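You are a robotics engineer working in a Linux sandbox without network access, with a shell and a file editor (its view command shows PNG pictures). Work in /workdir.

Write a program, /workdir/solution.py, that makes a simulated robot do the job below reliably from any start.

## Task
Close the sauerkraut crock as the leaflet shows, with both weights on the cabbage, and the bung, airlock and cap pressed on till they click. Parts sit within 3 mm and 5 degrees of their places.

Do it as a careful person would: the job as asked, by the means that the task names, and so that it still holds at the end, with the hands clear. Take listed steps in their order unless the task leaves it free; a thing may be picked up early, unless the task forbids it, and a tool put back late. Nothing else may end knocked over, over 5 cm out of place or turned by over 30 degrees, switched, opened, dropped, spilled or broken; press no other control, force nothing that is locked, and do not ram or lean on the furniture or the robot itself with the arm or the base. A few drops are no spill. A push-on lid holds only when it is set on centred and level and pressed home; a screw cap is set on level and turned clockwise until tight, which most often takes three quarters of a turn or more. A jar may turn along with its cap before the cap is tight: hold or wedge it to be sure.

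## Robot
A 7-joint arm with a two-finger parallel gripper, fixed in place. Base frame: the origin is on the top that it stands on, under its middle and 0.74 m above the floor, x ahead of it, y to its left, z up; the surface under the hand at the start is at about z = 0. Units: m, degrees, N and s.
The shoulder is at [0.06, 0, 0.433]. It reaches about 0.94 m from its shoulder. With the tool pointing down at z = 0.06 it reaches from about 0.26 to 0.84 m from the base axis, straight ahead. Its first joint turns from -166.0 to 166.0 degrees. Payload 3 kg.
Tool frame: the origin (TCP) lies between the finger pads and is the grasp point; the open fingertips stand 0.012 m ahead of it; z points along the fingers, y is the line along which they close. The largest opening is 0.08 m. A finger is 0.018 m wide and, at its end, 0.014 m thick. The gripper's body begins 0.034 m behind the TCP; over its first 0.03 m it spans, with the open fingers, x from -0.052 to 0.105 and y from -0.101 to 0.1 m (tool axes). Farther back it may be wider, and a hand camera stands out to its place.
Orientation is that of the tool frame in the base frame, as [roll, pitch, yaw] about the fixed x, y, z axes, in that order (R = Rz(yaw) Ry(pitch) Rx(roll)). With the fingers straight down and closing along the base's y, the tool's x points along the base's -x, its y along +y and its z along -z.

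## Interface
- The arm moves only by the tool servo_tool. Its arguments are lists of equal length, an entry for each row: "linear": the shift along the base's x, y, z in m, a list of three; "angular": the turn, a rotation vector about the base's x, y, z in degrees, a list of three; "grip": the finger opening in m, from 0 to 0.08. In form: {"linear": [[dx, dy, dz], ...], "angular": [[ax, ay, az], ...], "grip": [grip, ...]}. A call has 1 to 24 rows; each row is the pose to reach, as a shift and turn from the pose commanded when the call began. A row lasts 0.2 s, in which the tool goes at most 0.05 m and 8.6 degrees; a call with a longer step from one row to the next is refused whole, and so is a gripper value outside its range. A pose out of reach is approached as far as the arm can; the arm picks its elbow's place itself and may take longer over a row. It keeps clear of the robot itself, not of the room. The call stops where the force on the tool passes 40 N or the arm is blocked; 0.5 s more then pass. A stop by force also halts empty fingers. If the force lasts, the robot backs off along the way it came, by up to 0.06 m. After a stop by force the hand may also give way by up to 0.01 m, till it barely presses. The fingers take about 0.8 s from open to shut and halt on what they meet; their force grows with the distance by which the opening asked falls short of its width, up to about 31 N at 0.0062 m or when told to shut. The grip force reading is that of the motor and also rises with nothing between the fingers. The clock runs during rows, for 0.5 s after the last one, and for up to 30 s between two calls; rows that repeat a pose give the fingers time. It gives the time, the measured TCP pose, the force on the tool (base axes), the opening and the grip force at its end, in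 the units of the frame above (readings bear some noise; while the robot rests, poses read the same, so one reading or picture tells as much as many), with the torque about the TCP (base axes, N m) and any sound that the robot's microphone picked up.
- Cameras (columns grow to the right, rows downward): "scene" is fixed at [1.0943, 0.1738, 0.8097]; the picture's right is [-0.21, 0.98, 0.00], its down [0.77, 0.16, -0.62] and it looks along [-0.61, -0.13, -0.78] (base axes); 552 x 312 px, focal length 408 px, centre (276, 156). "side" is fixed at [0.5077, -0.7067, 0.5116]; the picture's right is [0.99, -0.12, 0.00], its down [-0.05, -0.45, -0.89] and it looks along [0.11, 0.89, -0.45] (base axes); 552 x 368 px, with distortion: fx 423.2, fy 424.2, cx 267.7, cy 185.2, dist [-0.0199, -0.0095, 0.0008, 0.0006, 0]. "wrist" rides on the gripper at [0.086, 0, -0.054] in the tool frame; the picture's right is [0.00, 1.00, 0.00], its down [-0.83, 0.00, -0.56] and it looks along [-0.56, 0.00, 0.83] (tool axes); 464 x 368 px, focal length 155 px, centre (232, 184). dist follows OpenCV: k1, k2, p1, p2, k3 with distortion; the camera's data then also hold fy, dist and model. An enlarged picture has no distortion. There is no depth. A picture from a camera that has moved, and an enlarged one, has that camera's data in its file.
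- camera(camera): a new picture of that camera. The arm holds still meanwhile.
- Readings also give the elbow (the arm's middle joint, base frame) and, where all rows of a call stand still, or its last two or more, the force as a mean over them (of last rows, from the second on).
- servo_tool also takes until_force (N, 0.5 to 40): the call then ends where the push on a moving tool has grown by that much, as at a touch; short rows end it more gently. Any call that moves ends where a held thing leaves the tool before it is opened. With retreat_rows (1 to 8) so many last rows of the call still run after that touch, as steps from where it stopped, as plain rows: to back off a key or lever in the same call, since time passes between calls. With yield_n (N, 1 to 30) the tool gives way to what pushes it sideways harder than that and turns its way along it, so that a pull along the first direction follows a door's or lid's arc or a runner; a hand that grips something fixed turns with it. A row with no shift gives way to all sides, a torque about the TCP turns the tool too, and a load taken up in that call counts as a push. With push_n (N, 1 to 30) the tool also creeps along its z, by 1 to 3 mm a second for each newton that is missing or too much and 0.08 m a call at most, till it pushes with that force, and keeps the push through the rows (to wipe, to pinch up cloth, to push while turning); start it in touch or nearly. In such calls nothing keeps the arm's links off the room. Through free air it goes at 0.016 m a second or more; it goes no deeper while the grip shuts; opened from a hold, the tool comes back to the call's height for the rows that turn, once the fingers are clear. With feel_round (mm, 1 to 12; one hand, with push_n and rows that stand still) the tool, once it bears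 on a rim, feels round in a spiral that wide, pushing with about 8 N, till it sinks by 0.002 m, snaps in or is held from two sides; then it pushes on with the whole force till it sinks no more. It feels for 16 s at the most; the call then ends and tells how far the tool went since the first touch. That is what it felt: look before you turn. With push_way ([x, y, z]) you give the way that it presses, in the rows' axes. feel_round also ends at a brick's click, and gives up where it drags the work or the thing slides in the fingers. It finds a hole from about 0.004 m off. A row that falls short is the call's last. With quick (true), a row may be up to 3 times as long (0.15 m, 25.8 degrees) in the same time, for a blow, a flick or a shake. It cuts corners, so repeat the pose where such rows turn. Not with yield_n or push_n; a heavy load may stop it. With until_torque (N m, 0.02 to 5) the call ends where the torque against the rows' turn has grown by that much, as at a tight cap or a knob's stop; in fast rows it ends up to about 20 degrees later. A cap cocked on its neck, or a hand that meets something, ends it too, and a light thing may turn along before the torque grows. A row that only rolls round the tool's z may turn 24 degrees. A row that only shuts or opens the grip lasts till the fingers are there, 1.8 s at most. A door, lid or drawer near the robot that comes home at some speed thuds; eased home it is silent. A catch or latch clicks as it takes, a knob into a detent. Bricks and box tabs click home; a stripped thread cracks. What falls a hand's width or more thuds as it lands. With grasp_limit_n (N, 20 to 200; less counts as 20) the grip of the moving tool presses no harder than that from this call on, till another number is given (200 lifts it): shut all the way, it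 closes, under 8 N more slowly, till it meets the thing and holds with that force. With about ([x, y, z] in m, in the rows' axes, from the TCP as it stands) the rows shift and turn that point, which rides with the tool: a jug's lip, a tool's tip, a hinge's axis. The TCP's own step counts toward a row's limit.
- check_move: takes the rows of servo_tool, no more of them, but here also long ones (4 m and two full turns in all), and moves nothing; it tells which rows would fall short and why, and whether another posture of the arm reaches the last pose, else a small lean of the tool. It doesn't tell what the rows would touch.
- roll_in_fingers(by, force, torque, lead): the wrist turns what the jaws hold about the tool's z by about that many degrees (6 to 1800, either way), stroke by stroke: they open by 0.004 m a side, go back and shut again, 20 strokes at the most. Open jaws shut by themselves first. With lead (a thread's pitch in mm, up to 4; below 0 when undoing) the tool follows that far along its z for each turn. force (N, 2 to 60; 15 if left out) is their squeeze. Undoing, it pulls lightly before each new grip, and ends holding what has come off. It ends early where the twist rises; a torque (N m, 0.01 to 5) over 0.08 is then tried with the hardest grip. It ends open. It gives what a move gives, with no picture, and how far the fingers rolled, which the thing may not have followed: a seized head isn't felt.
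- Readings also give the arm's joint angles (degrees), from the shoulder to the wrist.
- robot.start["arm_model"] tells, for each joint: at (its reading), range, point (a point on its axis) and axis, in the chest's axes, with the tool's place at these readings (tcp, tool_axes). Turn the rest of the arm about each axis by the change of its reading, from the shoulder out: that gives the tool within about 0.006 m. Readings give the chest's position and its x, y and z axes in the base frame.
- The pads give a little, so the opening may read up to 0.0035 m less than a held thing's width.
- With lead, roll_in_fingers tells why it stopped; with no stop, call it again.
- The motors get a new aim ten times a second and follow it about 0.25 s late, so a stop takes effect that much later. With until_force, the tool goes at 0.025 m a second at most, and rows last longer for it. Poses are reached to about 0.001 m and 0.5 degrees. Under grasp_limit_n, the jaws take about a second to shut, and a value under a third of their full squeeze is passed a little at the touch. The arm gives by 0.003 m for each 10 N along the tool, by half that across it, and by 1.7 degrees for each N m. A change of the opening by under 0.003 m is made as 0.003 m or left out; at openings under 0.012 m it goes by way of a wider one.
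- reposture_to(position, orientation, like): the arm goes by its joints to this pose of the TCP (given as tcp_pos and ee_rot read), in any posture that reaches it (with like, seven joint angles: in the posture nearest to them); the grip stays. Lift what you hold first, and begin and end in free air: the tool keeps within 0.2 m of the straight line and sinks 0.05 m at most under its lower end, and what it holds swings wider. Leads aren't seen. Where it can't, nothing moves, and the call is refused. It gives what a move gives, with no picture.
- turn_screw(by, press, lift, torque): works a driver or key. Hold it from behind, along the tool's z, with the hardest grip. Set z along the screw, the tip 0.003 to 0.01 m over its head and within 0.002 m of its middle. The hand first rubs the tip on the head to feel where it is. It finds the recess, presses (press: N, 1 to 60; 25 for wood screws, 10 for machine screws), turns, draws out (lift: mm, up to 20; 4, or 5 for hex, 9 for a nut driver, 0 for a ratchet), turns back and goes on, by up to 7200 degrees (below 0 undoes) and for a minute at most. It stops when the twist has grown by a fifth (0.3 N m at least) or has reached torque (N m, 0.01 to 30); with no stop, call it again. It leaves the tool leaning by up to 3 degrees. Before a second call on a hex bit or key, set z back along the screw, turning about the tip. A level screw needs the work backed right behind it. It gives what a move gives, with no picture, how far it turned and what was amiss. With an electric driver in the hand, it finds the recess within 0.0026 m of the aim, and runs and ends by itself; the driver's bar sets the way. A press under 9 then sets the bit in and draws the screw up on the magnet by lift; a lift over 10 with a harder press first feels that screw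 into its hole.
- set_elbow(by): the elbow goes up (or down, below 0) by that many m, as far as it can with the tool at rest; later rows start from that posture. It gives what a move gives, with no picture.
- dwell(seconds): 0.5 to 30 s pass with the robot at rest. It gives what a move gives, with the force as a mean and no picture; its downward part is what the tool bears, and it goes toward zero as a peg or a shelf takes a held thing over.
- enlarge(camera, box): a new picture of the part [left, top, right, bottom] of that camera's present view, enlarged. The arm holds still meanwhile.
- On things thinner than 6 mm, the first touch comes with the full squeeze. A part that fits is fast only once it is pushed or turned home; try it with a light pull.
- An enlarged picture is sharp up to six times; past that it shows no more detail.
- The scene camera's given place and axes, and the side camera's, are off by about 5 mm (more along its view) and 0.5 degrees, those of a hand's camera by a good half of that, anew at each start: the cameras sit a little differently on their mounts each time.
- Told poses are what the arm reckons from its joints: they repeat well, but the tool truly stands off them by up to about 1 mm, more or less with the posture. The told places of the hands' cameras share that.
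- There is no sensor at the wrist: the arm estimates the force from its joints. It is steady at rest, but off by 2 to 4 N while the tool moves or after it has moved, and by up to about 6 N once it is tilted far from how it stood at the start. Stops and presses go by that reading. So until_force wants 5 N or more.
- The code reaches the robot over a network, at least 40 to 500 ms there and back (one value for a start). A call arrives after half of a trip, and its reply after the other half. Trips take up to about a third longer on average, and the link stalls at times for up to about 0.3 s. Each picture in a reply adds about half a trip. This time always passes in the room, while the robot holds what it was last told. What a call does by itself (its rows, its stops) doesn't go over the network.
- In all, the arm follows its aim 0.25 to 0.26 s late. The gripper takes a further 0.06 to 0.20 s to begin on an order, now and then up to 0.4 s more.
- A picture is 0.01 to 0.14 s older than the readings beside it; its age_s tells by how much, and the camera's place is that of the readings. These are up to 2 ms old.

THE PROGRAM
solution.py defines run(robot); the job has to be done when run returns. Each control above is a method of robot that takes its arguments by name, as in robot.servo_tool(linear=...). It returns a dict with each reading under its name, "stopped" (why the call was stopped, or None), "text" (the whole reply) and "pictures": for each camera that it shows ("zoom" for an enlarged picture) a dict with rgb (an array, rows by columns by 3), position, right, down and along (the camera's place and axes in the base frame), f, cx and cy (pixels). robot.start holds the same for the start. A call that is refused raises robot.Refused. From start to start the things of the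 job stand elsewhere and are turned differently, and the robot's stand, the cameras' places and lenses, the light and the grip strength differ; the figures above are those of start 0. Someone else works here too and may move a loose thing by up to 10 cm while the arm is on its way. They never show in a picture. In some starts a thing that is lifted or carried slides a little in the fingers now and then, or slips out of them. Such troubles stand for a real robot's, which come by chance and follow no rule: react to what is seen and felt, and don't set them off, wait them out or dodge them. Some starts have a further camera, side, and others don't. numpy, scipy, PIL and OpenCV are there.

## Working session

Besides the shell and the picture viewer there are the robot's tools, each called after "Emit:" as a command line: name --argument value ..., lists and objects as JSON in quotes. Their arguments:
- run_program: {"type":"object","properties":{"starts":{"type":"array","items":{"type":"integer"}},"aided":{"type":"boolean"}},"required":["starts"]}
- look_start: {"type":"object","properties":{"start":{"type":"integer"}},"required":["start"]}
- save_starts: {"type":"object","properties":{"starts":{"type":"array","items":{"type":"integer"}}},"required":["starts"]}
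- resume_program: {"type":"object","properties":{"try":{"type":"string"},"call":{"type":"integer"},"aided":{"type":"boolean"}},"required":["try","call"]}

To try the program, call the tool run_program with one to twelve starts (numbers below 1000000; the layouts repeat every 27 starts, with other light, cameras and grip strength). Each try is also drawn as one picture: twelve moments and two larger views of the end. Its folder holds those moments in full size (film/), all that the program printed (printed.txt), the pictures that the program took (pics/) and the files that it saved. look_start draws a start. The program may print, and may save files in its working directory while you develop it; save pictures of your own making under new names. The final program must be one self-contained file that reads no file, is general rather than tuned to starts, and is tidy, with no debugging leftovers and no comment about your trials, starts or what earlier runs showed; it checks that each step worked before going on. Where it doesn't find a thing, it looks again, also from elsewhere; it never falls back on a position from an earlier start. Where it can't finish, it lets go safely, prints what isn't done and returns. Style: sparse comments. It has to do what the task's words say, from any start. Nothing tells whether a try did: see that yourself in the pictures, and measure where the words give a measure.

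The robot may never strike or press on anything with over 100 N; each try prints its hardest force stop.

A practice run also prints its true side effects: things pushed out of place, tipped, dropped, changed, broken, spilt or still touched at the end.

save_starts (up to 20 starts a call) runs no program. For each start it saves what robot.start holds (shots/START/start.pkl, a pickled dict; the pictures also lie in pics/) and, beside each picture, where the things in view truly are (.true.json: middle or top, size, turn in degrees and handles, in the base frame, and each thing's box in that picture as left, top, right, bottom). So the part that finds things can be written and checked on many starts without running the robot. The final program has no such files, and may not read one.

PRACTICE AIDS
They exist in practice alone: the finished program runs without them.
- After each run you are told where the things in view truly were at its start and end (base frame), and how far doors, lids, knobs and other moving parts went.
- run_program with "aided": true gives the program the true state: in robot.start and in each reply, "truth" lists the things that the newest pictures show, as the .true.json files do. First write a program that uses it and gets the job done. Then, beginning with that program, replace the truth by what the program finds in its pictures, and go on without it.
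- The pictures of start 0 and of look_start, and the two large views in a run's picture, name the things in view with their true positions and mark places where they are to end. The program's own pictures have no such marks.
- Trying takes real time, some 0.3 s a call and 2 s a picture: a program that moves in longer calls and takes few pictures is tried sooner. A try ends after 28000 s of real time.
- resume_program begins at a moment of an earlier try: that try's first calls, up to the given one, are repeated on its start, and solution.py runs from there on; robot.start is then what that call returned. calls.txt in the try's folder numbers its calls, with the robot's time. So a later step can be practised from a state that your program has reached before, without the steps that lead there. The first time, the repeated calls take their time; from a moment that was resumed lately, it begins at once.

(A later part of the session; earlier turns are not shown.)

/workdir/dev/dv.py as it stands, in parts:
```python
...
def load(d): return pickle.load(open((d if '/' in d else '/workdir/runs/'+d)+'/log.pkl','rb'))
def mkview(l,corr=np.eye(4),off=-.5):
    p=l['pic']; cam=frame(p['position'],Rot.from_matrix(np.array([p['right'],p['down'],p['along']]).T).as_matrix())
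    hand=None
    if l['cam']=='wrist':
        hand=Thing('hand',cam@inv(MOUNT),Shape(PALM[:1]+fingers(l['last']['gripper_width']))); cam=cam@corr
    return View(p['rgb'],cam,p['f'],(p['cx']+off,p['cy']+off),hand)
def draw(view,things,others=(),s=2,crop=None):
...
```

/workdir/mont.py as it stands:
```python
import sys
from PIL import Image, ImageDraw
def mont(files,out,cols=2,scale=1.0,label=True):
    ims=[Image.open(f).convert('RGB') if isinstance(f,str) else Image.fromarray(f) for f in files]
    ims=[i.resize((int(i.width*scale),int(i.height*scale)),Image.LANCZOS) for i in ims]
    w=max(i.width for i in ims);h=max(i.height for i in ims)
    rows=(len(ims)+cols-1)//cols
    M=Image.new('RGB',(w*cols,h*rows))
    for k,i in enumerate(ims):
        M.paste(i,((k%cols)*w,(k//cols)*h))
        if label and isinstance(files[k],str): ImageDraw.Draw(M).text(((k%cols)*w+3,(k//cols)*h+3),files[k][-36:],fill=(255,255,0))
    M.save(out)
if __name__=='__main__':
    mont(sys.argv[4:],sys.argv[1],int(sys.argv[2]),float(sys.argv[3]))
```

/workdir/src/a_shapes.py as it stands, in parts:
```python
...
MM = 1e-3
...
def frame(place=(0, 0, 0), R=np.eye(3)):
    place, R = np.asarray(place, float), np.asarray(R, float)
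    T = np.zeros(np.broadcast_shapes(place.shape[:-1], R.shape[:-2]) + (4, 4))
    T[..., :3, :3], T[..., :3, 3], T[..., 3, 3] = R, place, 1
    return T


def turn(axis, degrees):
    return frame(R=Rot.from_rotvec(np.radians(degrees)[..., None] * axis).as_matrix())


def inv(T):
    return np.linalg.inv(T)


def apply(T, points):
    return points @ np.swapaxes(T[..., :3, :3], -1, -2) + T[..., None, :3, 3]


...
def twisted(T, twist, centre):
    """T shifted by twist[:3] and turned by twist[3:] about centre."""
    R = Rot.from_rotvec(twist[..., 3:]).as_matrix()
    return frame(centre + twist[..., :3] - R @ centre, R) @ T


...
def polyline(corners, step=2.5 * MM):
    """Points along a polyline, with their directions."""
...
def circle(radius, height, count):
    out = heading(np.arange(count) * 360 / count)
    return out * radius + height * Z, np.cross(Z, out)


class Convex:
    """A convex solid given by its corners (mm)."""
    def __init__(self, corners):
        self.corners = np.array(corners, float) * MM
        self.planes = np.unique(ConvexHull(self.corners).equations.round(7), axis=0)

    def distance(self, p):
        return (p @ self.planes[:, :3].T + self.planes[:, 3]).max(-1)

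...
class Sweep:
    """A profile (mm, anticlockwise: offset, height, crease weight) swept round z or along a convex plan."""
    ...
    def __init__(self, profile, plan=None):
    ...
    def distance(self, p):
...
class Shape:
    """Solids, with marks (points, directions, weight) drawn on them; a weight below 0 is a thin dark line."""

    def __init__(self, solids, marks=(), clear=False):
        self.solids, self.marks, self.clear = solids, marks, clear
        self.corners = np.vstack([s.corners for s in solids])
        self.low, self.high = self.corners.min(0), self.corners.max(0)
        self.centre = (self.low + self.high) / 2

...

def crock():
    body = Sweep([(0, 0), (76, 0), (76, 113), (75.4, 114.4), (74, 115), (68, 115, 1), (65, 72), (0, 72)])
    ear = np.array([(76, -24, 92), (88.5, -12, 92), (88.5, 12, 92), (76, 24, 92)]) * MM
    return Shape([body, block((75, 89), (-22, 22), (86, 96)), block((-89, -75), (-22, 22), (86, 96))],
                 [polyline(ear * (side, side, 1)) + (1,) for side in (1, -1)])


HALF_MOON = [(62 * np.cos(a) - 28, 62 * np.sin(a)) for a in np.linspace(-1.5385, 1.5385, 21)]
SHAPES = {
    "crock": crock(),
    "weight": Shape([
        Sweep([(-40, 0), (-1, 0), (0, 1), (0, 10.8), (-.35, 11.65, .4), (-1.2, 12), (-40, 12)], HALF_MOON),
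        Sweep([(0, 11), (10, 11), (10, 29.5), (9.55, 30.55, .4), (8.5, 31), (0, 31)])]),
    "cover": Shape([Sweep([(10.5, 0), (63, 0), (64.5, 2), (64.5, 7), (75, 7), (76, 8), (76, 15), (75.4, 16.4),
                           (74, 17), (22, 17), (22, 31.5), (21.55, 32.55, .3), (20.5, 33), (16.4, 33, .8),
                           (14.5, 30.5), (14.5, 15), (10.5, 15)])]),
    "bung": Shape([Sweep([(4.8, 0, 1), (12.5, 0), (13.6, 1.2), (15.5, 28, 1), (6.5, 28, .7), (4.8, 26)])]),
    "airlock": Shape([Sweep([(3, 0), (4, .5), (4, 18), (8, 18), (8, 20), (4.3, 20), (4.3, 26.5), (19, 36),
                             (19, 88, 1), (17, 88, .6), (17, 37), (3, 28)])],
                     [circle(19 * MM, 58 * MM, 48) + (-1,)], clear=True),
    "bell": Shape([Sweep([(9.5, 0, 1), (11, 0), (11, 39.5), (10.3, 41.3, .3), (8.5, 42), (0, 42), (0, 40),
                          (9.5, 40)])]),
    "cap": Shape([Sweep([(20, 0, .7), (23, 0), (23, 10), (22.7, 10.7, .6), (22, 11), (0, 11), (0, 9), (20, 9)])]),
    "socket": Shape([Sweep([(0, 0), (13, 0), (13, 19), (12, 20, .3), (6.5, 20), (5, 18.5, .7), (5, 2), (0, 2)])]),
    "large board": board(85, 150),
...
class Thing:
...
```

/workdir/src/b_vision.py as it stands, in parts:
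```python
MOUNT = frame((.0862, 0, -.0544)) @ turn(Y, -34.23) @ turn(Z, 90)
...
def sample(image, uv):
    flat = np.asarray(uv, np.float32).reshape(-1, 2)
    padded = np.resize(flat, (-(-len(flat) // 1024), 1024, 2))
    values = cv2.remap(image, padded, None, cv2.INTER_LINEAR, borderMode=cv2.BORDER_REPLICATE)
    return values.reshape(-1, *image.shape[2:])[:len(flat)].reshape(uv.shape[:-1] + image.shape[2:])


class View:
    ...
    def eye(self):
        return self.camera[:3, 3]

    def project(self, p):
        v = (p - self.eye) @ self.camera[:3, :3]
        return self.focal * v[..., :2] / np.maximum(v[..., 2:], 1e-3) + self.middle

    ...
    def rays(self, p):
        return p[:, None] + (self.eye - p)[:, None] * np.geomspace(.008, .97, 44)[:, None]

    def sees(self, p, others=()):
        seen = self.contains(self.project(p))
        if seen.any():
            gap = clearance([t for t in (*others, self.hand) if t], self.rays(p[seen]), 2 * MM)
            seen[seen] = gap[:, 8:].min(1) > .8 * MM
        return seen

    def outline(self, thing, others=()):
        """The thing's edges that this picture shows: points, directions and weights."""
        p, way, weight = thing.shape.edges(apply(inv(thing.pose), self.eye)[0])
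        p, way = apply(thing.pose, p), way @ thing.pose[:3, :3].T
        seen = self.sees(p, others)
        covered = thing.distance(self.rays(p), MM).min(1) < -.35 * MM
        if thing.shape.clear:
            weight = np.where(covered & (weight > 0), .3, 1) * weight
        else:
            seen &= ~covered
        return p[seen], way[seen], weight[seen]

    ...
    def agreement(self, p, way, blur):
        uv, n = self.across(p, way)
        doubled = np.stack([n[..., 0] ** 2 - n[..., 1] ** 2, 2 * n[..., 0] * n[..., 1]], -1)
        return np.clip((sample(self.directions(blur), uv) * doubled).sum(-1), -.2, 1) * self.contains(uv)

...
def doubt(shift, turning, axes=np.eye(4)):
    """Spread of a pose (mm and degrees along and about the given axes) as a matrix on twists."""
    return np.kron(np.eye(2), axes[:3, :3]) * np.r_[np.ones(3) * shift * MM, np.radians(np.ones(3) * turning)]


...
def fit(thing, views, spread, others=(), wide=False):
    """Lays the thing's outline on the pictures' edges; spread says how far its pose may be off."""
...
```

View /workdir/pics/m.png

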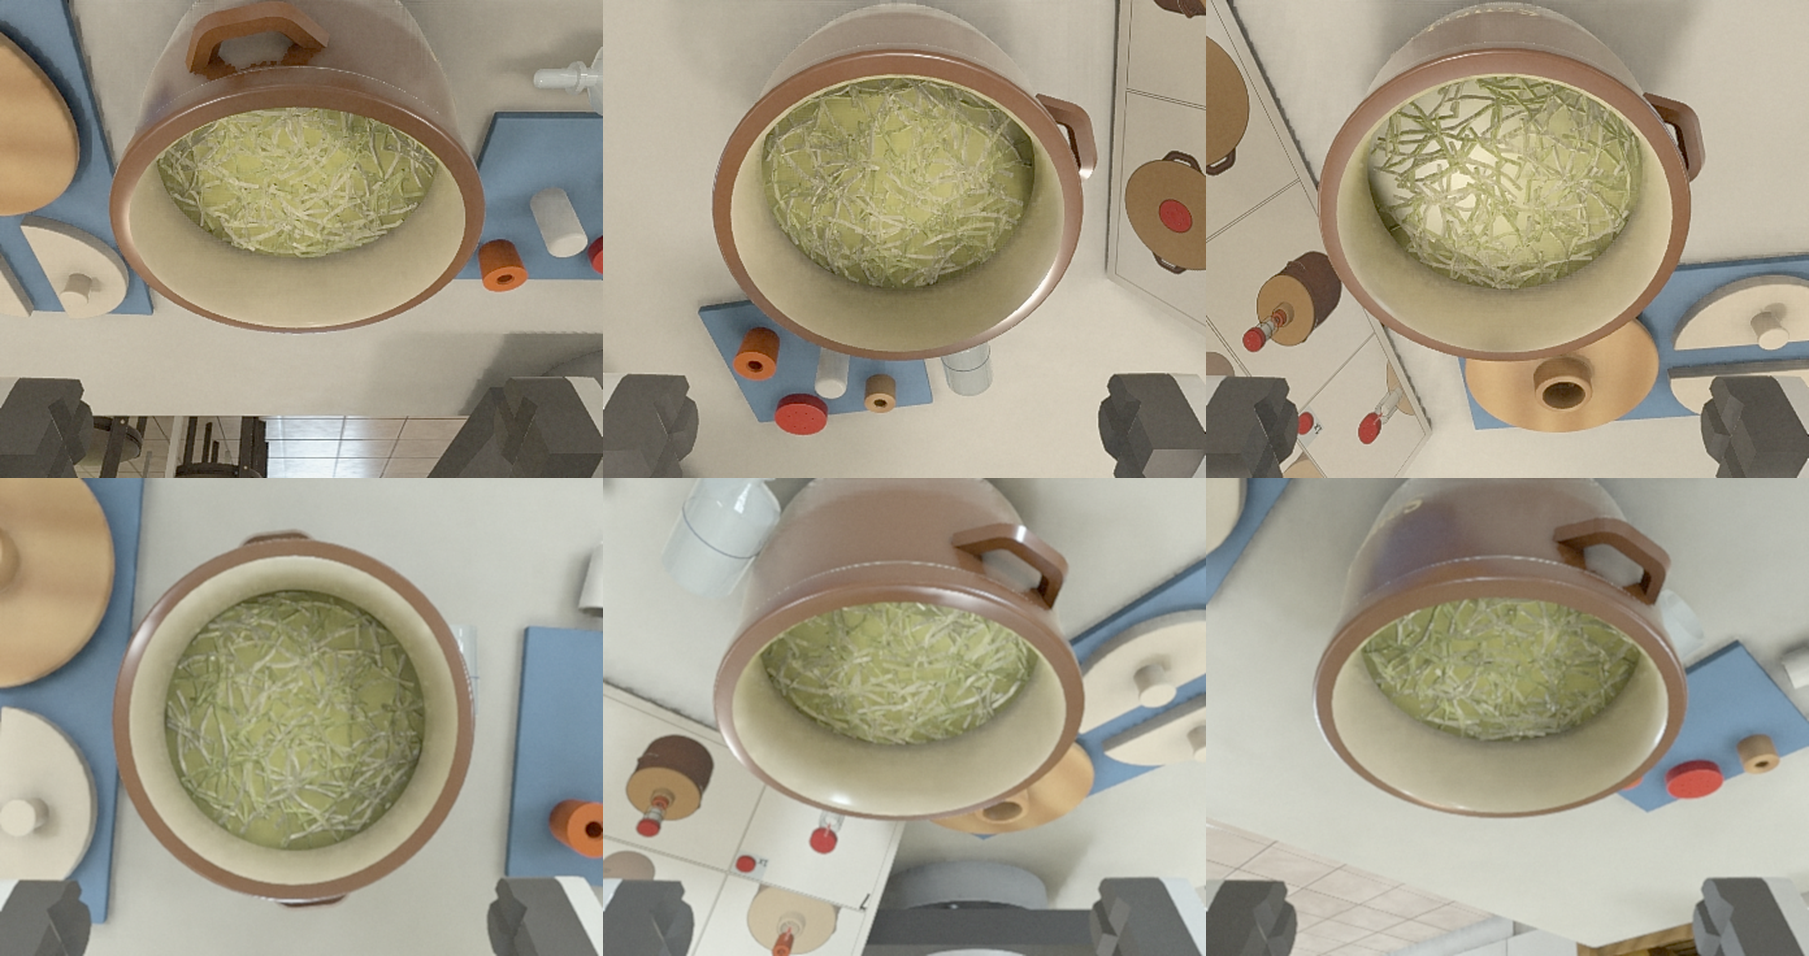

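View /workdir/pics/b_007_start3_a.png

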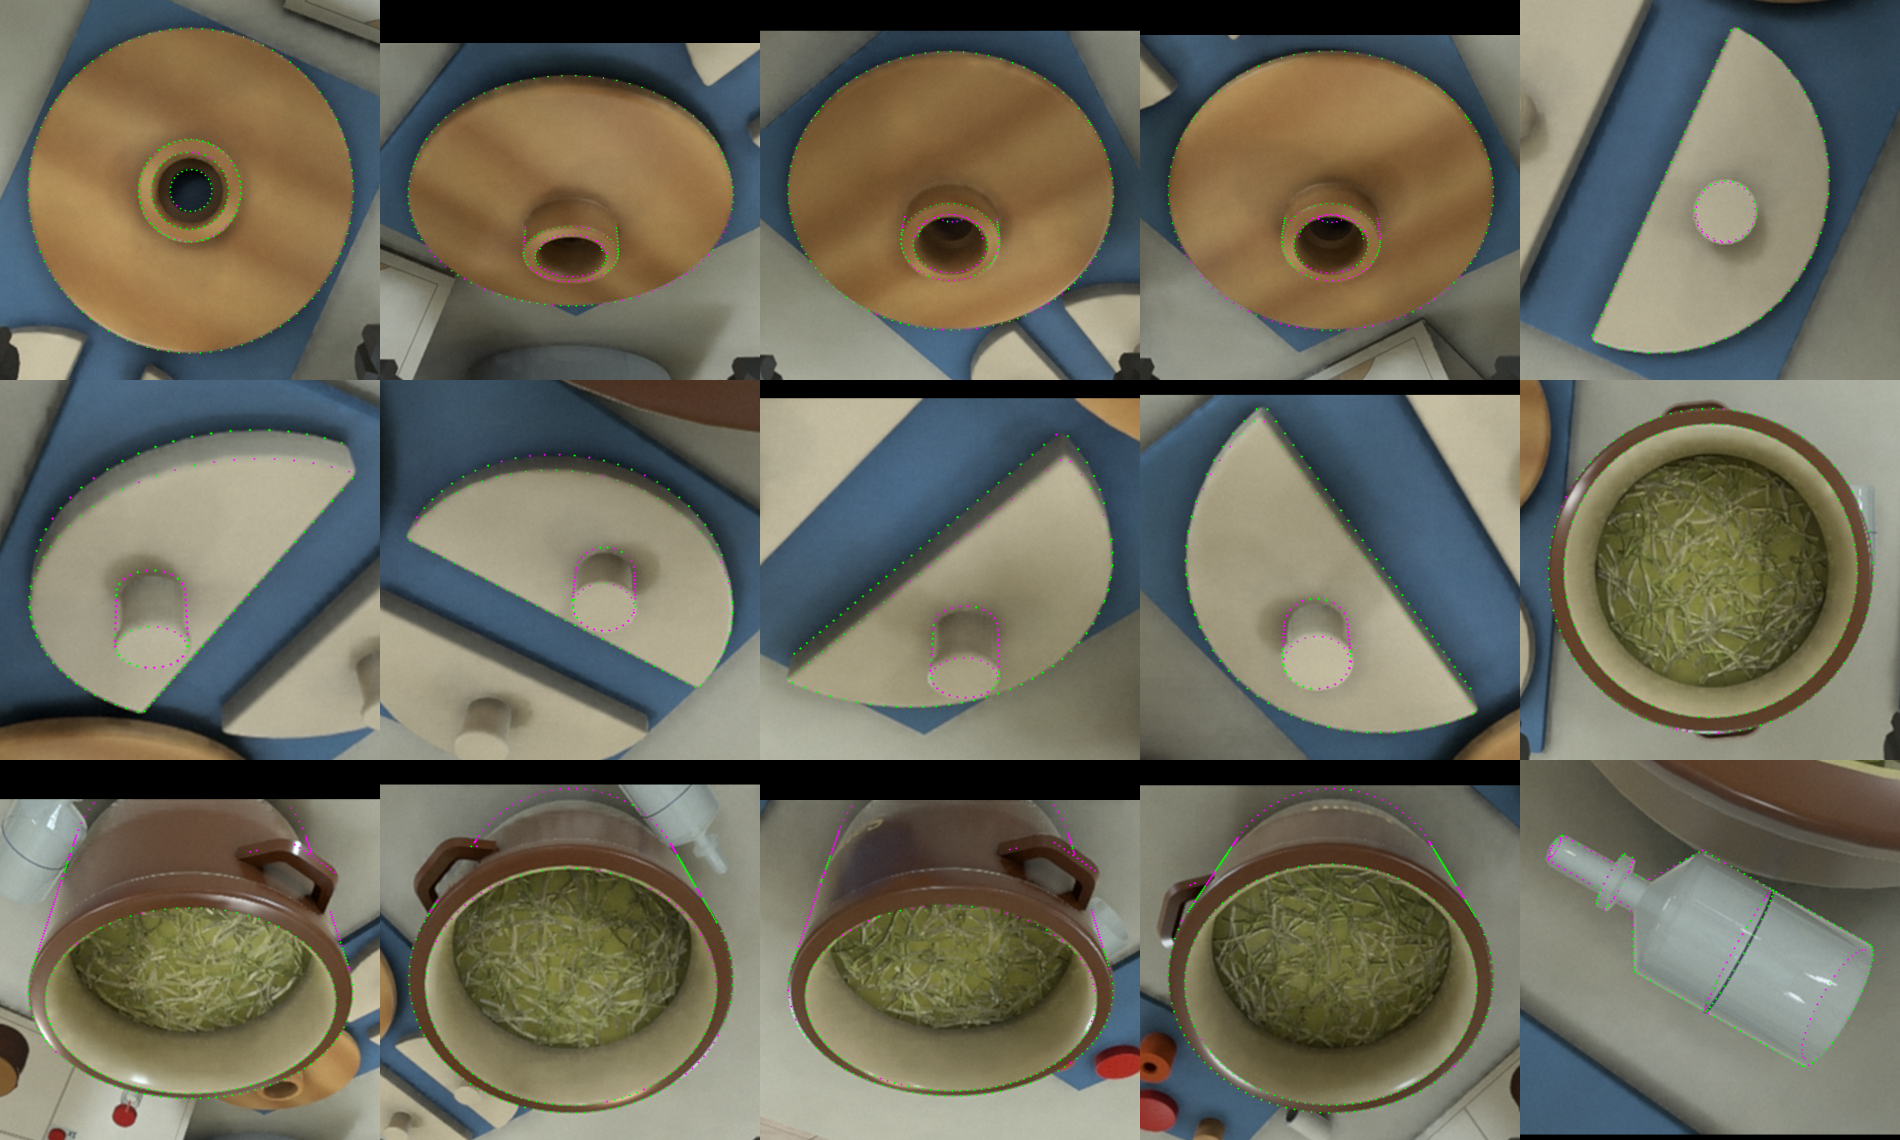

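```bash
cd /workdir && cat > dev/ear.py <<'E'
from dv import *
from scipy.optimize import minimize
D=[]
for run,c,yaw in (('007_start6',(394.3,380,0.3),12),('007_start3',(484.2,72.3,.3),-34)):
    lens=pickle.load(open(f'/workdir/dev/lens_{run}.pkl','rb'))
    corr=inv(MOUNT)@twisted(np.eye(4),lens,MOUNT[:3,3])@MOUNT
    for l in load(run):
        if l['tag']=='crock':
            v=mkview(l,corr); D.append((v,fit(Thing('crock',frame(np.array(c)*MM)@turn(Z,yaw)),[v],doubt(.5,(.1,.1,.001))).pose))
def mk(x):
    x0,y0,x1,y1,zb,zt,t,r1,r2,r3,r4,zl=x
    body = Sweep([(0, 0), (r1, 0), (r2,20),(r3,55),(r4,zl),(76,zl), (76, 113), (75.4, 114.4), (74, 115), (68.1, 115, 1), (65, 72), (0, 72)])
    plan=np.array([(x0,-y0),(x1,-y1),(x1,y1),(x0,y0)])
    return Shape([body]+[Sweep([(-t,zb),(0,zb,.5),(0,zt,.5),(-t,zt)],plan*s) for s in (1,-1)])
def score(x,blur):
    sh=mk(x); m=0
    for v,T in D:
        p,way,w=v.outline(Thing('crock',T,sh)); 
        m+=((v.agreement(p,way,blur)-.15)*w).sum()
    return m
x=np.array([69,27,89,12,84,93,5,70,75,76,74,105.]); 
for blur,st in ((2,2),(1.5,1),(1,1),(1,.5)):
    for rep in range(2):
      for j in range(1,len(x)):
        c=[x+np.eye(len(x))[j]*st*k for k in (-2,-1,0,1,2)]
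        s=[score(a,blur) for a in c]; x=c[int(np.argmax(s))]
    print(x,max(s))
mont([draw(v,[Thing('crock',T,mk(x))],crop=480) for v,T in D[:8]],'/workdir/pics/m.png',4)
E
time python3 dev/ear.py
```

```text
[ 69.  29.  87.  12.  82.  93.   1.  70.  73.  76.  78. 107.] 995.3836410432845
[ 69.  30.  87.  12.  84.  92.   1.  70.  73.  76.  78. 108.] 925.7815958084989
[ 69.  30.  87.  12.  84.  92.   1.  70.  73.  76.  78. 107.] 859.3753785563675
[ 69.   30.   87.   12.   84.   92.    1.   70.   73.   76.   78.  107.5] 862.8926601838633
real	1m6.212s
user	1m4.920s
sys	0m0.271s
```

View /workdir/pics/m.png

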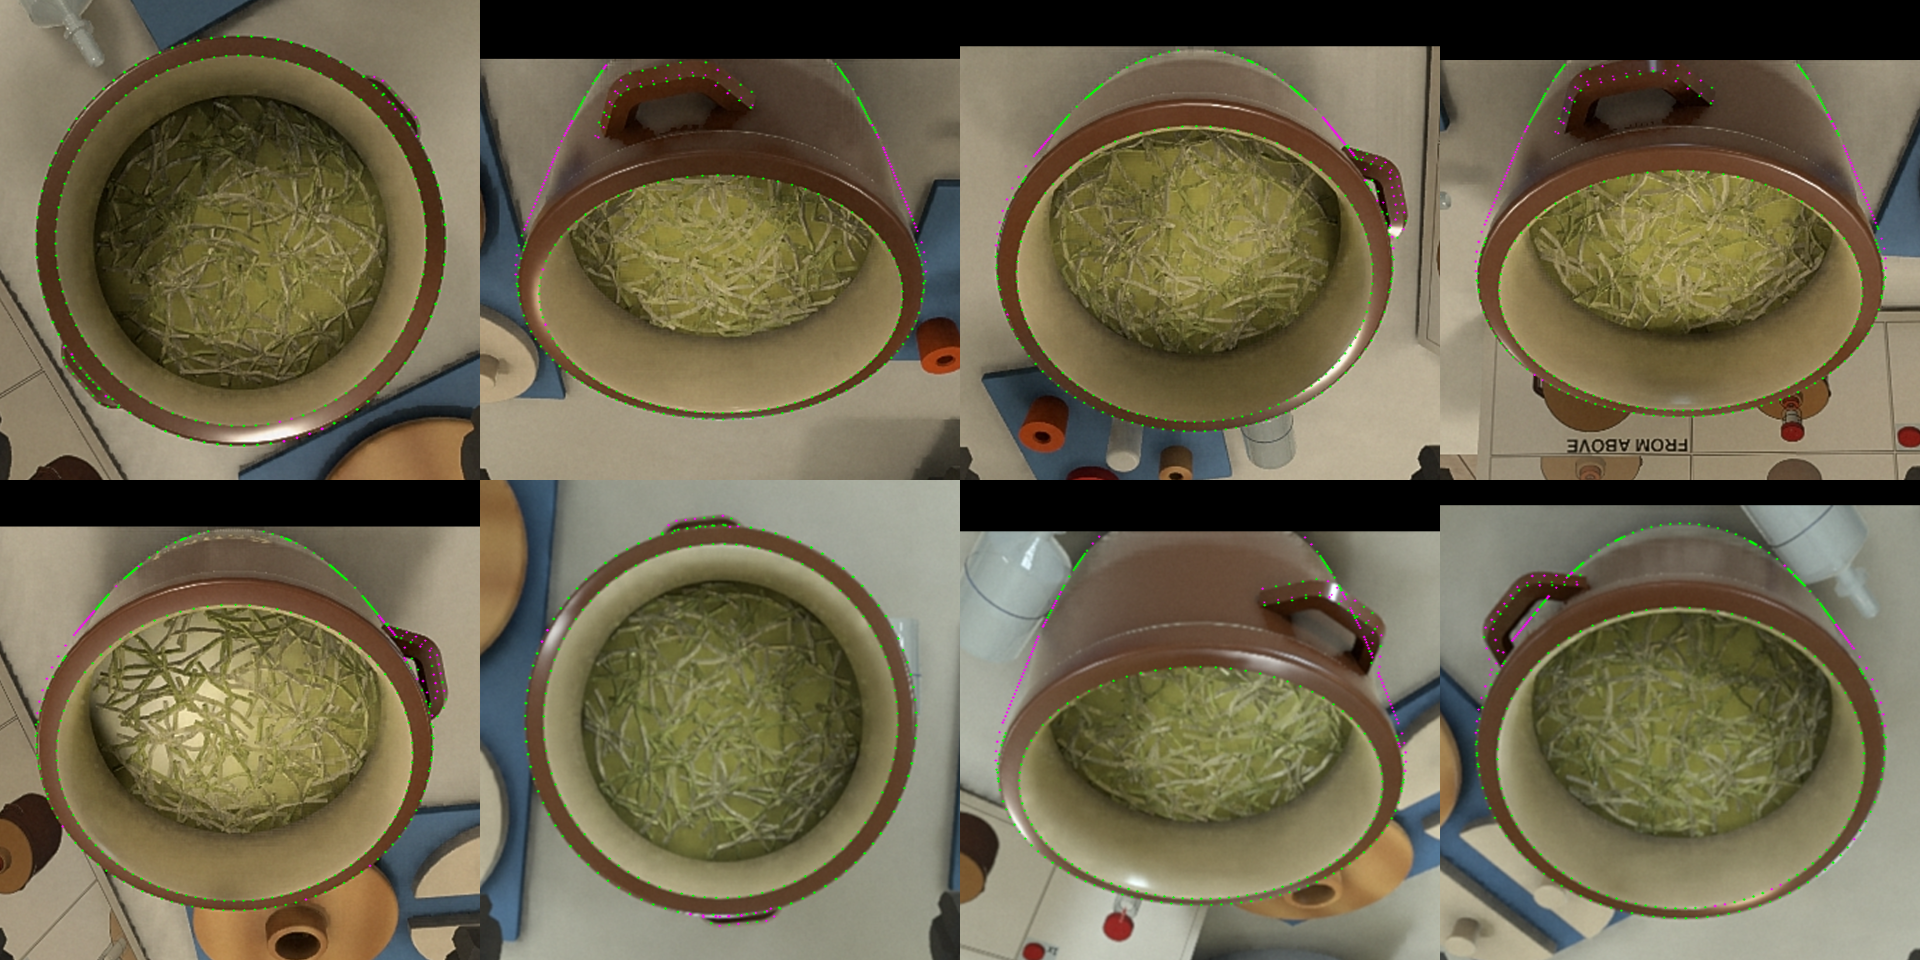

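```bash
cd /workdir && cat > dev/ear2.py <<'E'
src=open('/workdir/dev/ear.py').read().split('def mk')[0]; exec(src)
ims=[]
for z in (92,96):
  for i in (1,3,4,7,8,9):
    v,T=D[i]; s=np.sign(apply(inv(T),v.eye)[0][0])
    xx,yy=np.meshgrid(np.arange(60,100,.125),np.arange(-35,35,.125))
    im=sample(v.rgb,v.project(apply(T,np.dstack([xx*s,yy*s,xx*0+z]).reshape(-1,3)*MM)).reshape(*xx.shape,2))
    im=((im/255.)**.55*255).astype(np.uint8)
    for x in range(60,100,10):
        for y in range(-30,35,10): cv2.circle(im,((x-60)*8,(y+35)*8),2,(0,255,255),-1)
    cv2.putText(im,str(np.round(apply(inv(T),v.eye)[0]*(s,s,1)*1000)),(2,14),0,.5,(255,255,0))
    ims.append(im)
mont(ims,'/workdir/pics/m.png',6)
E
python3 dev/ear2.py
```

```text
(no output)
```

View /workdir/pics/m.png

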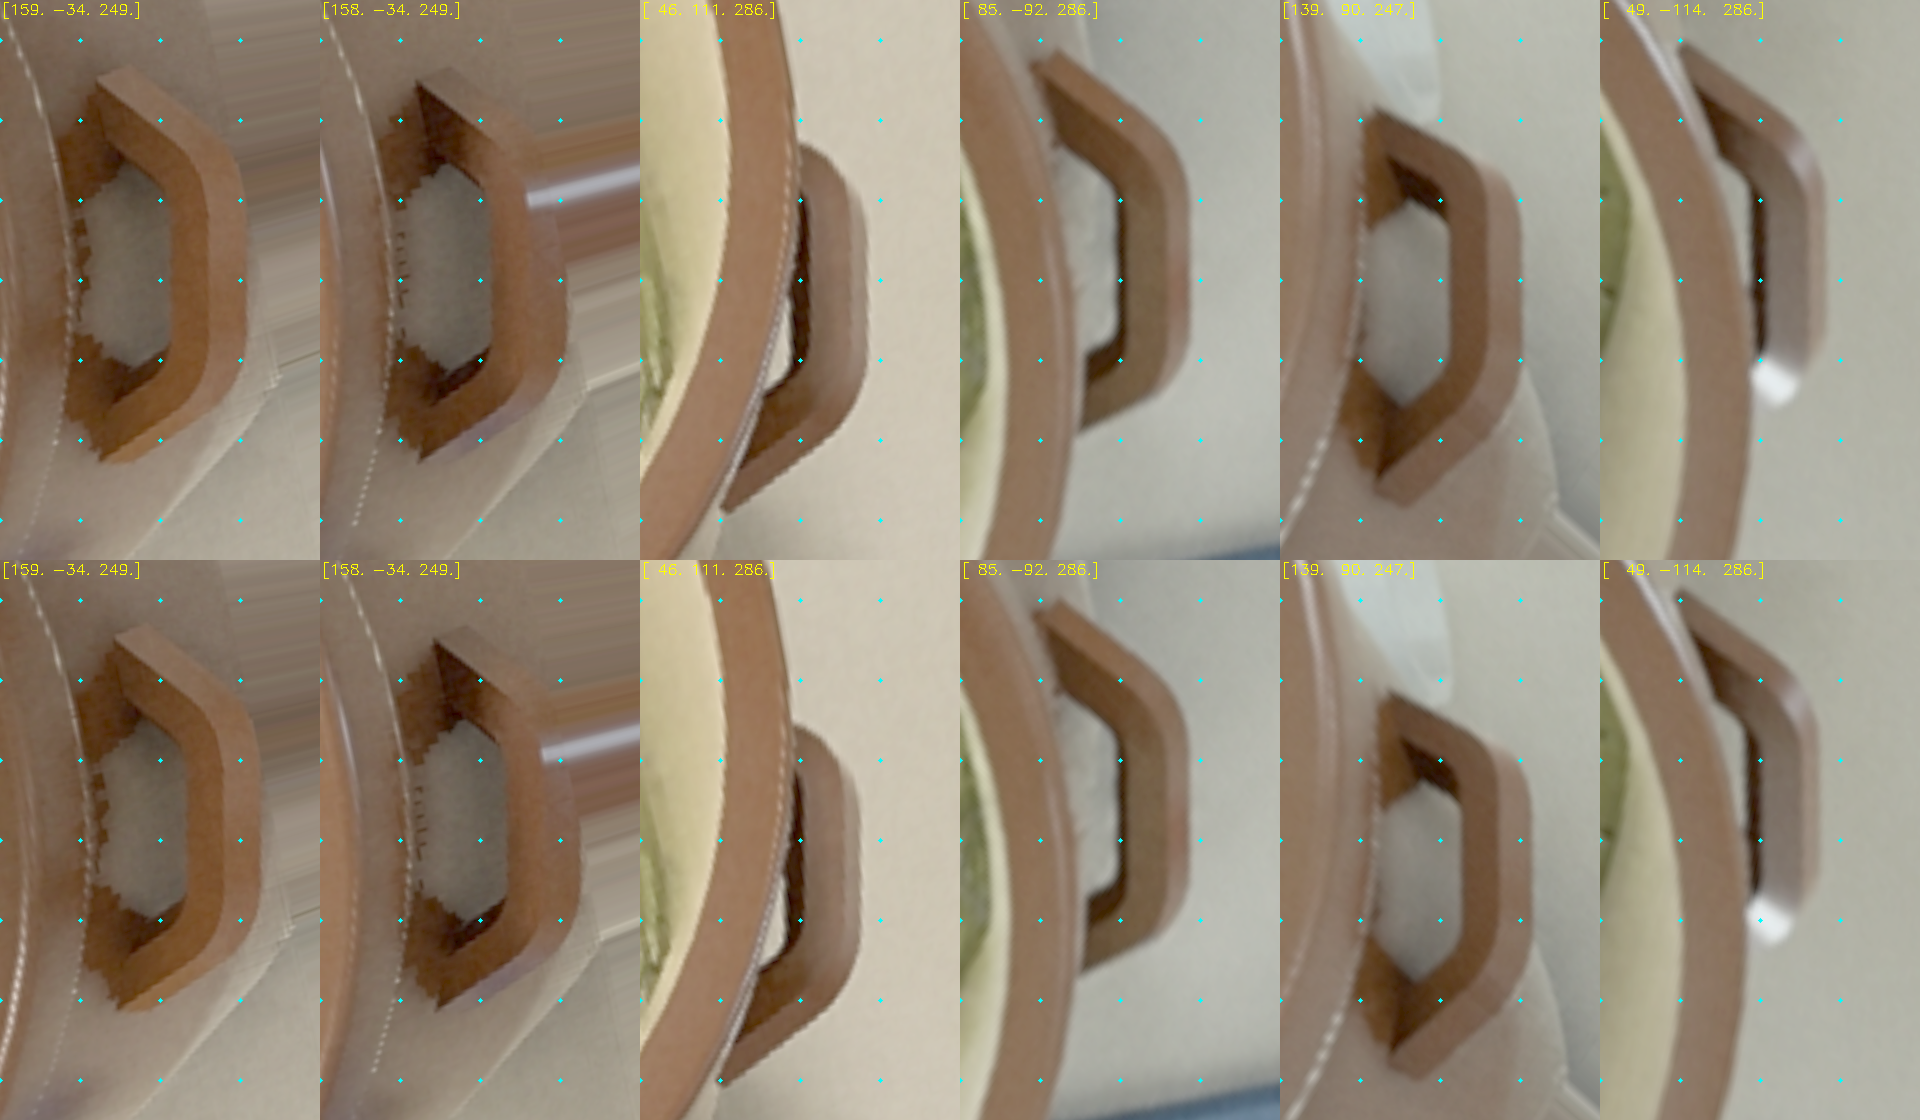

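```bash
cd /workdir && python3 - <<'E'
import re
s=open('src/a_shapes.py').read()
a=s.index('def crock():'); b=s.index('HALF_MOON =')
s=s[:a]+'''def crock():
    solids = [Sweep([(0, 0), (70, 0), (73, 20), (76, 55), (75.5, 80), (73, 104), (76, 108), (76.1, 112.6),
                     (75.4, 114.2), (74, 115), (68.15, 115, 1), (65, 72), (0, 72)])]
    ridge, crest = (np.array([(x, side * y, z) for side in (-1, 1) for x, y in half[::-side]]) for half, z in
                    ((((73, 27), (86, 16), (89, 10)), 88), (((71, 24), (83, 13.5), (85, 9)), 92)))
    marks = []
    for flip in (1, 1, 1), (-1, -1, 1):
        solids.append(Convex(np.vstack([ridge, crest, crest - 8 * Z]) * flip))
        marks += [polyline(line * flip * MM, 1.5 * MM) + (weight,) for line, weight in ((ridge, 1), (crest, .3))]
    return Shape(solids, marks)


'''+s[b:]
a=s.index('    "weight": Shape(['); b=s.index('    "socket":')
s=s[:a]+'''    "weight": Shape([
        Sweep([(-40, 0), (-1, 0), (-.1, 1.4), (-.1, 11.1, .6), (-1, 12), (-40, 12)], HALF_MOON),
        Sweep([(0, 11), (8.5, 11), (10.1, 30.2), (10, 30.8, .7), (9.4, 31), (0, 31)])]),
    "cover": Shape([Sweep([(11, 0), (63, 0), (64.5, 2), (64.5, 7), (75, 7), (76.15, 7.5), (76.15, 13.2), (75.5, 14.5),
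                           (74, 15), (22, 15), (22, 31), (21.7, 32.4, .3), (20.5, 33), (16.3, 33, .8),
                           (15.1, 31.6, .5), (14.5, 15), (11, 15)])]),
    "bung": Shape([Sweep([(5.1, 0, 1), (12.5, 0), (13.75, 1.9), (15.55, 28, 1), (6.5, 28, .6), (5.15, 26.5, .8)])]),
    "airlock": Shape([Sweep([(3, 0), (3.6, 0), (4.5, 1), (4.5, 18), (8, 18), (8, 20), (4.5, 20), (4.5, 26.8),
                             (18, 35), (19, 37), (19, 88, .6), (17.4, 88), (17.4, 37), (3, 28)])],
                     [circle(19 * MM, 58 * MM, 48) + (-1.5,)]),
    "bell": Shape([Sweep([(9.4, 0, 1), (11, 0), (11, 39.5), (10.3, 41.3, .3), (8.5, 42), (0, 42), (0, 40),
                          (9.4, 40)])]),
    "cap": Shape([Sweep([(20, 0, .7), (22.95, 0), (22.9, 10.2), (22.75, 10.6, .6), (22, 11), (0, 11), (0, 9), (20, 9)])]),
'''+s[b:]
s=s.replace("def __init__(self, solids, marks=(), clear=False):\n        self.solids, self.marks, self.clear = solids, marks, clear","def __init__(self, solids, marks=()):\n        self.solids, self.marks = solids, marks")
open('src/a_shapes.py','w').write(s)
s=open('src/b_vision.py').read()
a=s.index("        seen = self.sees(p, others)\n        covered"); b=s.index("        return p[seen], way[seen], weight[seen]")
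s=s[:a]+"        seen = self.sees(p, others) & (thing.distance(self.rays(p), MM).min(1) > -.35 * MM)\n"+s[b:]
open('src/b_vision.py','w').write(s)
E
export OMP_NUM_THREADS=1; python3 dev/bundle.py -0.5 | sed 's/np.float64//g'
```

```text
007_start6 cost 152.54196780022892 lens [-5.73  0.69  1.86 -0.22 -0.07 -0.13] per std [0.2  0.2  0.1  0.02 0.02 0.  ]
cover c[385.2 581.6  24. ] az41.7 tilt0.0 yaw-90.9 m[0] [386. 582.  25.]
weight c[234.5 545.1  23.3] az79.2 tilt0.2 yaw-93.8 m[0] [235. 546.  24.]
crock c[394.3 379.9  57.9] az126.1 tilt0.0 yaw11.9 m[0] [395. 380.  58.]
airlock c[413.2 213.6  19.5] az-88.4 tilt90.0 yaw1.9 m[0] [414. 214.  19.]
bell c[313.3 211.1  29.5] az65.0 tilt0.7 yaw56.5 m[0] [314. 211.  29.]
bung c[259.3 229.7  22.8] az158.3 tilt0.1 yaw-90.2 m[0] [260. 230.  22.]
cap c[264.3 137.8  13.6] az11.9 tilt0.1 yaw-46.8 m[0] [265. 138.  14.]
007_start3 cost 158.72942359969215 lens [-1.01  2.73  2.86 -0.08  0.18  0.29] per std [0.18 0.17 0.12 0.01 0.01 0.01]
cover c[290.7  -8.9  24.4] az157.9 tilt0.1 yaw47.3 m[0] [291.  -8.  25.]
weight c[427.8 -80.9  23.7] az-77.6 tilt0.1 yaw45.0 m[0] [429. -80.  24.]
crock c[484.   72.2  57.7] az37.7 tilt0.2 yaw-34.3 m[0] [485.  73.  58.]
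airlock c[535.2 148.4  18.8] az140.9 tilt90.0 yaw12.3 m[0] [536. 149.  19.]
bell c[542.8 275.7  11.9] az124.6 tilt90.0 yaw58.9 m[0] [543. 277.  11.]
bung c[642.7 161.9  22. ] az92.3 tilt0.2 yaw45.0 m[0] [643. 163.  22.]
cap c[678.9 231.7  13. ] az66.9 tilt0.2 yaw175.7 m[0] [679. 233.  14.]
('airlock', 'side', 0) 40 w0.81 dr,dz [ 0.28 -0.  ] mad 0.26
('airlock', 'side', 1) 96 w0.76 dr,dz [0.31 0.  ] mad 0.26
('airlock', 'side', 2) 44 w0.38 dr,dz [ 0.25 -0.  ] mad 0.57
('airlock', 'side', 3) 122 w0.75 dr,dz [0.34 0.72] mad 0.43
('airlock', 'side', 4) 80 w0.77 dr,dz [-0.  0.] mad 0.36
('airlock', 'side', 5) 100 w0.83 dr,dz [0.01 0.01] mad 0.36
('airlock', 'side', 6) 100 w0.85 dr,dz [ 0.04 -0.01] mad 0.48
('airlock', 'side', 7) 100 w0.87 dr,dz [ 0.02 -0.  ] mad 0.21
('airlock', 'side', 8) 100 w0.82 dr,dz [-0.01 -0.01] mad 0.23
('airlock', (17.4), (88.0)) 128 w0.35 dr,dz [-0.52  0.08] mad 0.84
('airlock', (18.0), (35.0)) 68 w0.67 dr,dz [-0.02  0.38] mad 0.36
('airlock', (19.0), (58.0)) 308 w1.27 dr,dz [ 0.02 -0.06] mad 0.20
('airlock', (19.0), (88.0)) 296 w0.63 dr,dz [-0.02  0.04] mad 0.21
('airlock', (3.6), (-0.0)) 83 w0.87 dr,dz [ 0.11 -0.19] mad 0.19
('airlock', (4.5), (1.0)) 36 w0.66 dr,dz [ 0.12 -0.07] mad 0.31
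('airlock', (8.0), (18.0)) 109 w0.57 dr,dz [ 0.03 -0.16] mad 0.28
('airlock', (8.0), (20.0)) 78 w0.49 dr,dz [0.11 0.18] mad 0.91
('bell', 'side', 0) 54 w0.64 dr,dz [ 0.13 -0.02] mad 0.58
('bell', 'side', 1) 90 w0.64 dr,dz [ 0.11 -0.01] mad 0.64
('bell', 'side', 2) 90 w0.60 dr,dz [0.05 0.  ] mad 0.48
('bell', 'side', 3) 90 w0.62 dr,dz [0.01 0.08] mad 0.69
('bell', 'side', 4) 36 w0.69 dr,dz [-0.02  0.04] mad 0.74
('bell', (10.3), (41.3)) 192 w0.36 dr,dz [-0.05  0.08] mad 1.31
('bell', (11.0), (0.0)) 117 w0.79 dr,dz [ 0.12 -0.03] mad 0.66
('bell', (11.0), (39.5)) 50 w0.71 dr,dz [ 0. -0.] mad 0.79
('bell', (9.4), (0.0)) 92 w0.43 dr,dz [-0.14  0.02] mad 0.87
('bung', 'side', 0) 32 w0.98 dr,dz [ 0.03 -0.  ] mad 0.14
('bung', 'side', 1) 80 w0.98 dr,dz [0.02 0.  ] mad 0.11
('bung', 'side', 2) 80 w0.99 dr,dz [-0.  0.] mad 0.10
('bung', (13.7), (1.9)) 52 w0.96 dr,dz [0.01 0.06] mad 0.16
('bung', (13.8), (1.9)) 47 w0.96 dr,dz [-0.03  0.01] mad 0.11
('bung', (15.5), (28.0)) 220 w0.93 dr,dz [ 0.03 -0.05] mad 0.15
('bung', (15.6), (28.0)) 160 w0.98 dr,dz [ 0.03 -0.06] mad 0.16
('bung', (5.1), (0.0)) 48 w0.94 dr,dz [ 0.2  -0.12] mad 0.28
('bung', (5.1), (26.5)) 108 w0.85 dr,dz [ 0.03 -0.02] mad 0.13
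('bung', (5.2), (26.5)) 120 w0.85 dr,dz [0.03 0.  ] mad 0.19
('bung', (6.5), (28.0)) 240 w0.49 dr,dz [0.02 0.07] mad 0.22
('cap', 'side', 0) 32 w0.91 dr,dz [-0.04  0.02] mad 0.30
('cap', 'side', 1) 48 w0.99 dr,dz [-0.06  0.02] mad 0.17
('cap', (22.7), (10.6)) 280 w0.71 dr,dz [ 0.07 -0.12] mad 0.21
('cap', (22.8), (10.6)) 280 w0.71 dr,dz [ 0.07 -0.12] mad 0.22
('cap', (22.9), (0.0)) 105 w0.96 dr,dz [-0.06  0.03] mad 0.16
('cap', (22.9), (10.2)) 178 w0.99 dr,dz [-0.06  0.08] mad 0.14
('cap', (23.0), (-0.0)) 89 w0.97 dr,dz [-0.06  0.06] mad 0.14
('cover', 'side', 1) 42 w0.98 dr,dz [0.14 0.  ] mad 0.11
('cover', 'side', 2) 70 w0.57 dr,dz [0.16 0.  ] mad 0.92
('cover', 'side', 3) 42 w0.67 dr,dz [ 0.08 -0.  ] mad 0.51
('cover', (11.0), (0.0)) 87 w0.73 dr,dz [-0.12 -0.01] mad 0.34
('cover', (15.1), (31.6)) 308 w0.47 dr,dz [-0.17 -0.13] mad 1.35
('cover', (16.3), (33.0)) 360 w0.78 dr,dz [-0.06  0.42] mad 0.21
('cover', (21.7), (32.4)) 486 w0.39 dr,dz [0.02 0.08] mad 0.39
('cover', (22.0), (31.0)) 137 w0.81 dr,dz [-0.02 -0.11] mad 0.49
('cover', (75.5), (14.5)) 335 w0.97 dr,dz [-0.03 -0.15] mad 0.14
('cover', (76.1), (13.2)) 154 w0.99 dr,dz [ 0.03 -0.18] mad 0.15
('cover', (76.1), (7.5)) 98 w0.97 dr,dz [0.06 0.21] mad 0.12
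('cover', (76.2), (13.2)) 181 w0.99 dr,dz [ 0.08 -0.28] mad 0.15
('cover', (76.2), (7.5)) 92 w0.97 dr,dz [0.06 0.15] mad 0.18
('crock', 'ear', 0) 766 w0.55 dr,dz [-0.02 -0.45] mad 1.04
('crock', 'side', 0) 45 w0.85 dr,dz [ 0.07 -0.01] mad 0.10
('crock', 'side', 1) 70 w0.87 dr,dz [ 0.13 -0.02] mad 0.12
('crock', 'side', 11) 32 w0.97 dr,dz [-0.12  0.  ] mad 0.39
('crock', 'side', 2) 88 w0.85 dr,dz [ 0.06 -0.3 ] mad 0.17
('crock', 'side', 3) 75 w0.75 dr,dz [ 0.11 -0.01] mad 0.26
('crock', 'side', 4) 70 w0.71 dr,dz [ 0.23 -0.02] mad 0.24
('crock', 'side', 5) 68 w0.64 dr,dz [ 0.14 -0.01] mad 0.48
('crock', 'side', 6) 65 w0.47 dr,dz [0.03 0.  ] mad 0.27
('crock', 'side', 7) 63 w0.40 dr,dz [-0.21 -0.  ] mad 0.68
('crock', 'side', 8) 54 w0.62 dr,dz [-0.69  0.45] mad 0.83
('crock', (68.1), (115.0)) 425 w0.97 dr,dz [0.03 0.08] mad 0.20
('crock', (68.2), (115.0)) 535 w0.97 dr,dz [0.02 0.08] mad 0.16
('crock', (70.0), (0.0)) 52 w0.90 dr,dz [-0.19  0.32] mad 0.31
('crock', (73.0), (20.0)) 46 w0.88 dr,dz [-0.02 -0.08] mad 0.11
('crock', (74.0), (115.0)) 30 w0.96 dr,dz [0.01 0.04] mad 0.11
('crock', (75.4), (114.2)) 368 w0.94 dr,dz [-0.14  0.21] mad 0.15
('crock', (76.0), (108.0)) 235 w0.61 dr,dz [-0.47 -1.33] mad 1.50
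('crock', (76.0), (55.0)) 45 w0.58 dr,dz [ 0.02 -0.14] mad 0.34
('crock', (76.1), (112.6)) 327 w0.96 dr,dz [-0.19  0.73] mad 0.23
('weight', 'side', 1) 32 w0.52 dr,dz [ 0.34 -0.03] mad 0.32
('weight', 'side', 2) 80 w0.56 dr,dz [-0.2   0.02] mad 0.71
('weight', 'side', 3) 48 w0.76 dr,dz [-0.01  0.  ] mad 0.74
('weight', -1.0, (1.4)) 93 w0.88 dr,dz [-0.08  0.1 ] mad 0.18
('weight', -1.0, (11.1)) 310 w0.86 dr,dz [-0.1   0.03] mad 0.15
('weight', (-61.0), (12.0)) 48 w0.93 dr,dz [-0.15  0.16] mad 0.21
('weight', (-62.0), (1.4)) 114 w0.94 dr,dz [0.06 0.3 ] mad 0.17
('weight', (-62.0), (11.1)) 352 w0.83 dr,dz [-0.07 -0.04] mad 0.25
('weight', (10.0), (30.8)) 250 w0.63 dr,dz [ 0.19 -0.24] mad 0.45
('weight', (10.1), (30.2)) 66 w0.90 dr,dz [ 0.09 -0.09] mad 0.37
('weight', (8.5), (11.0)) 85 w0.73 dr,dz [0.37 1.01] mad 0.27
```

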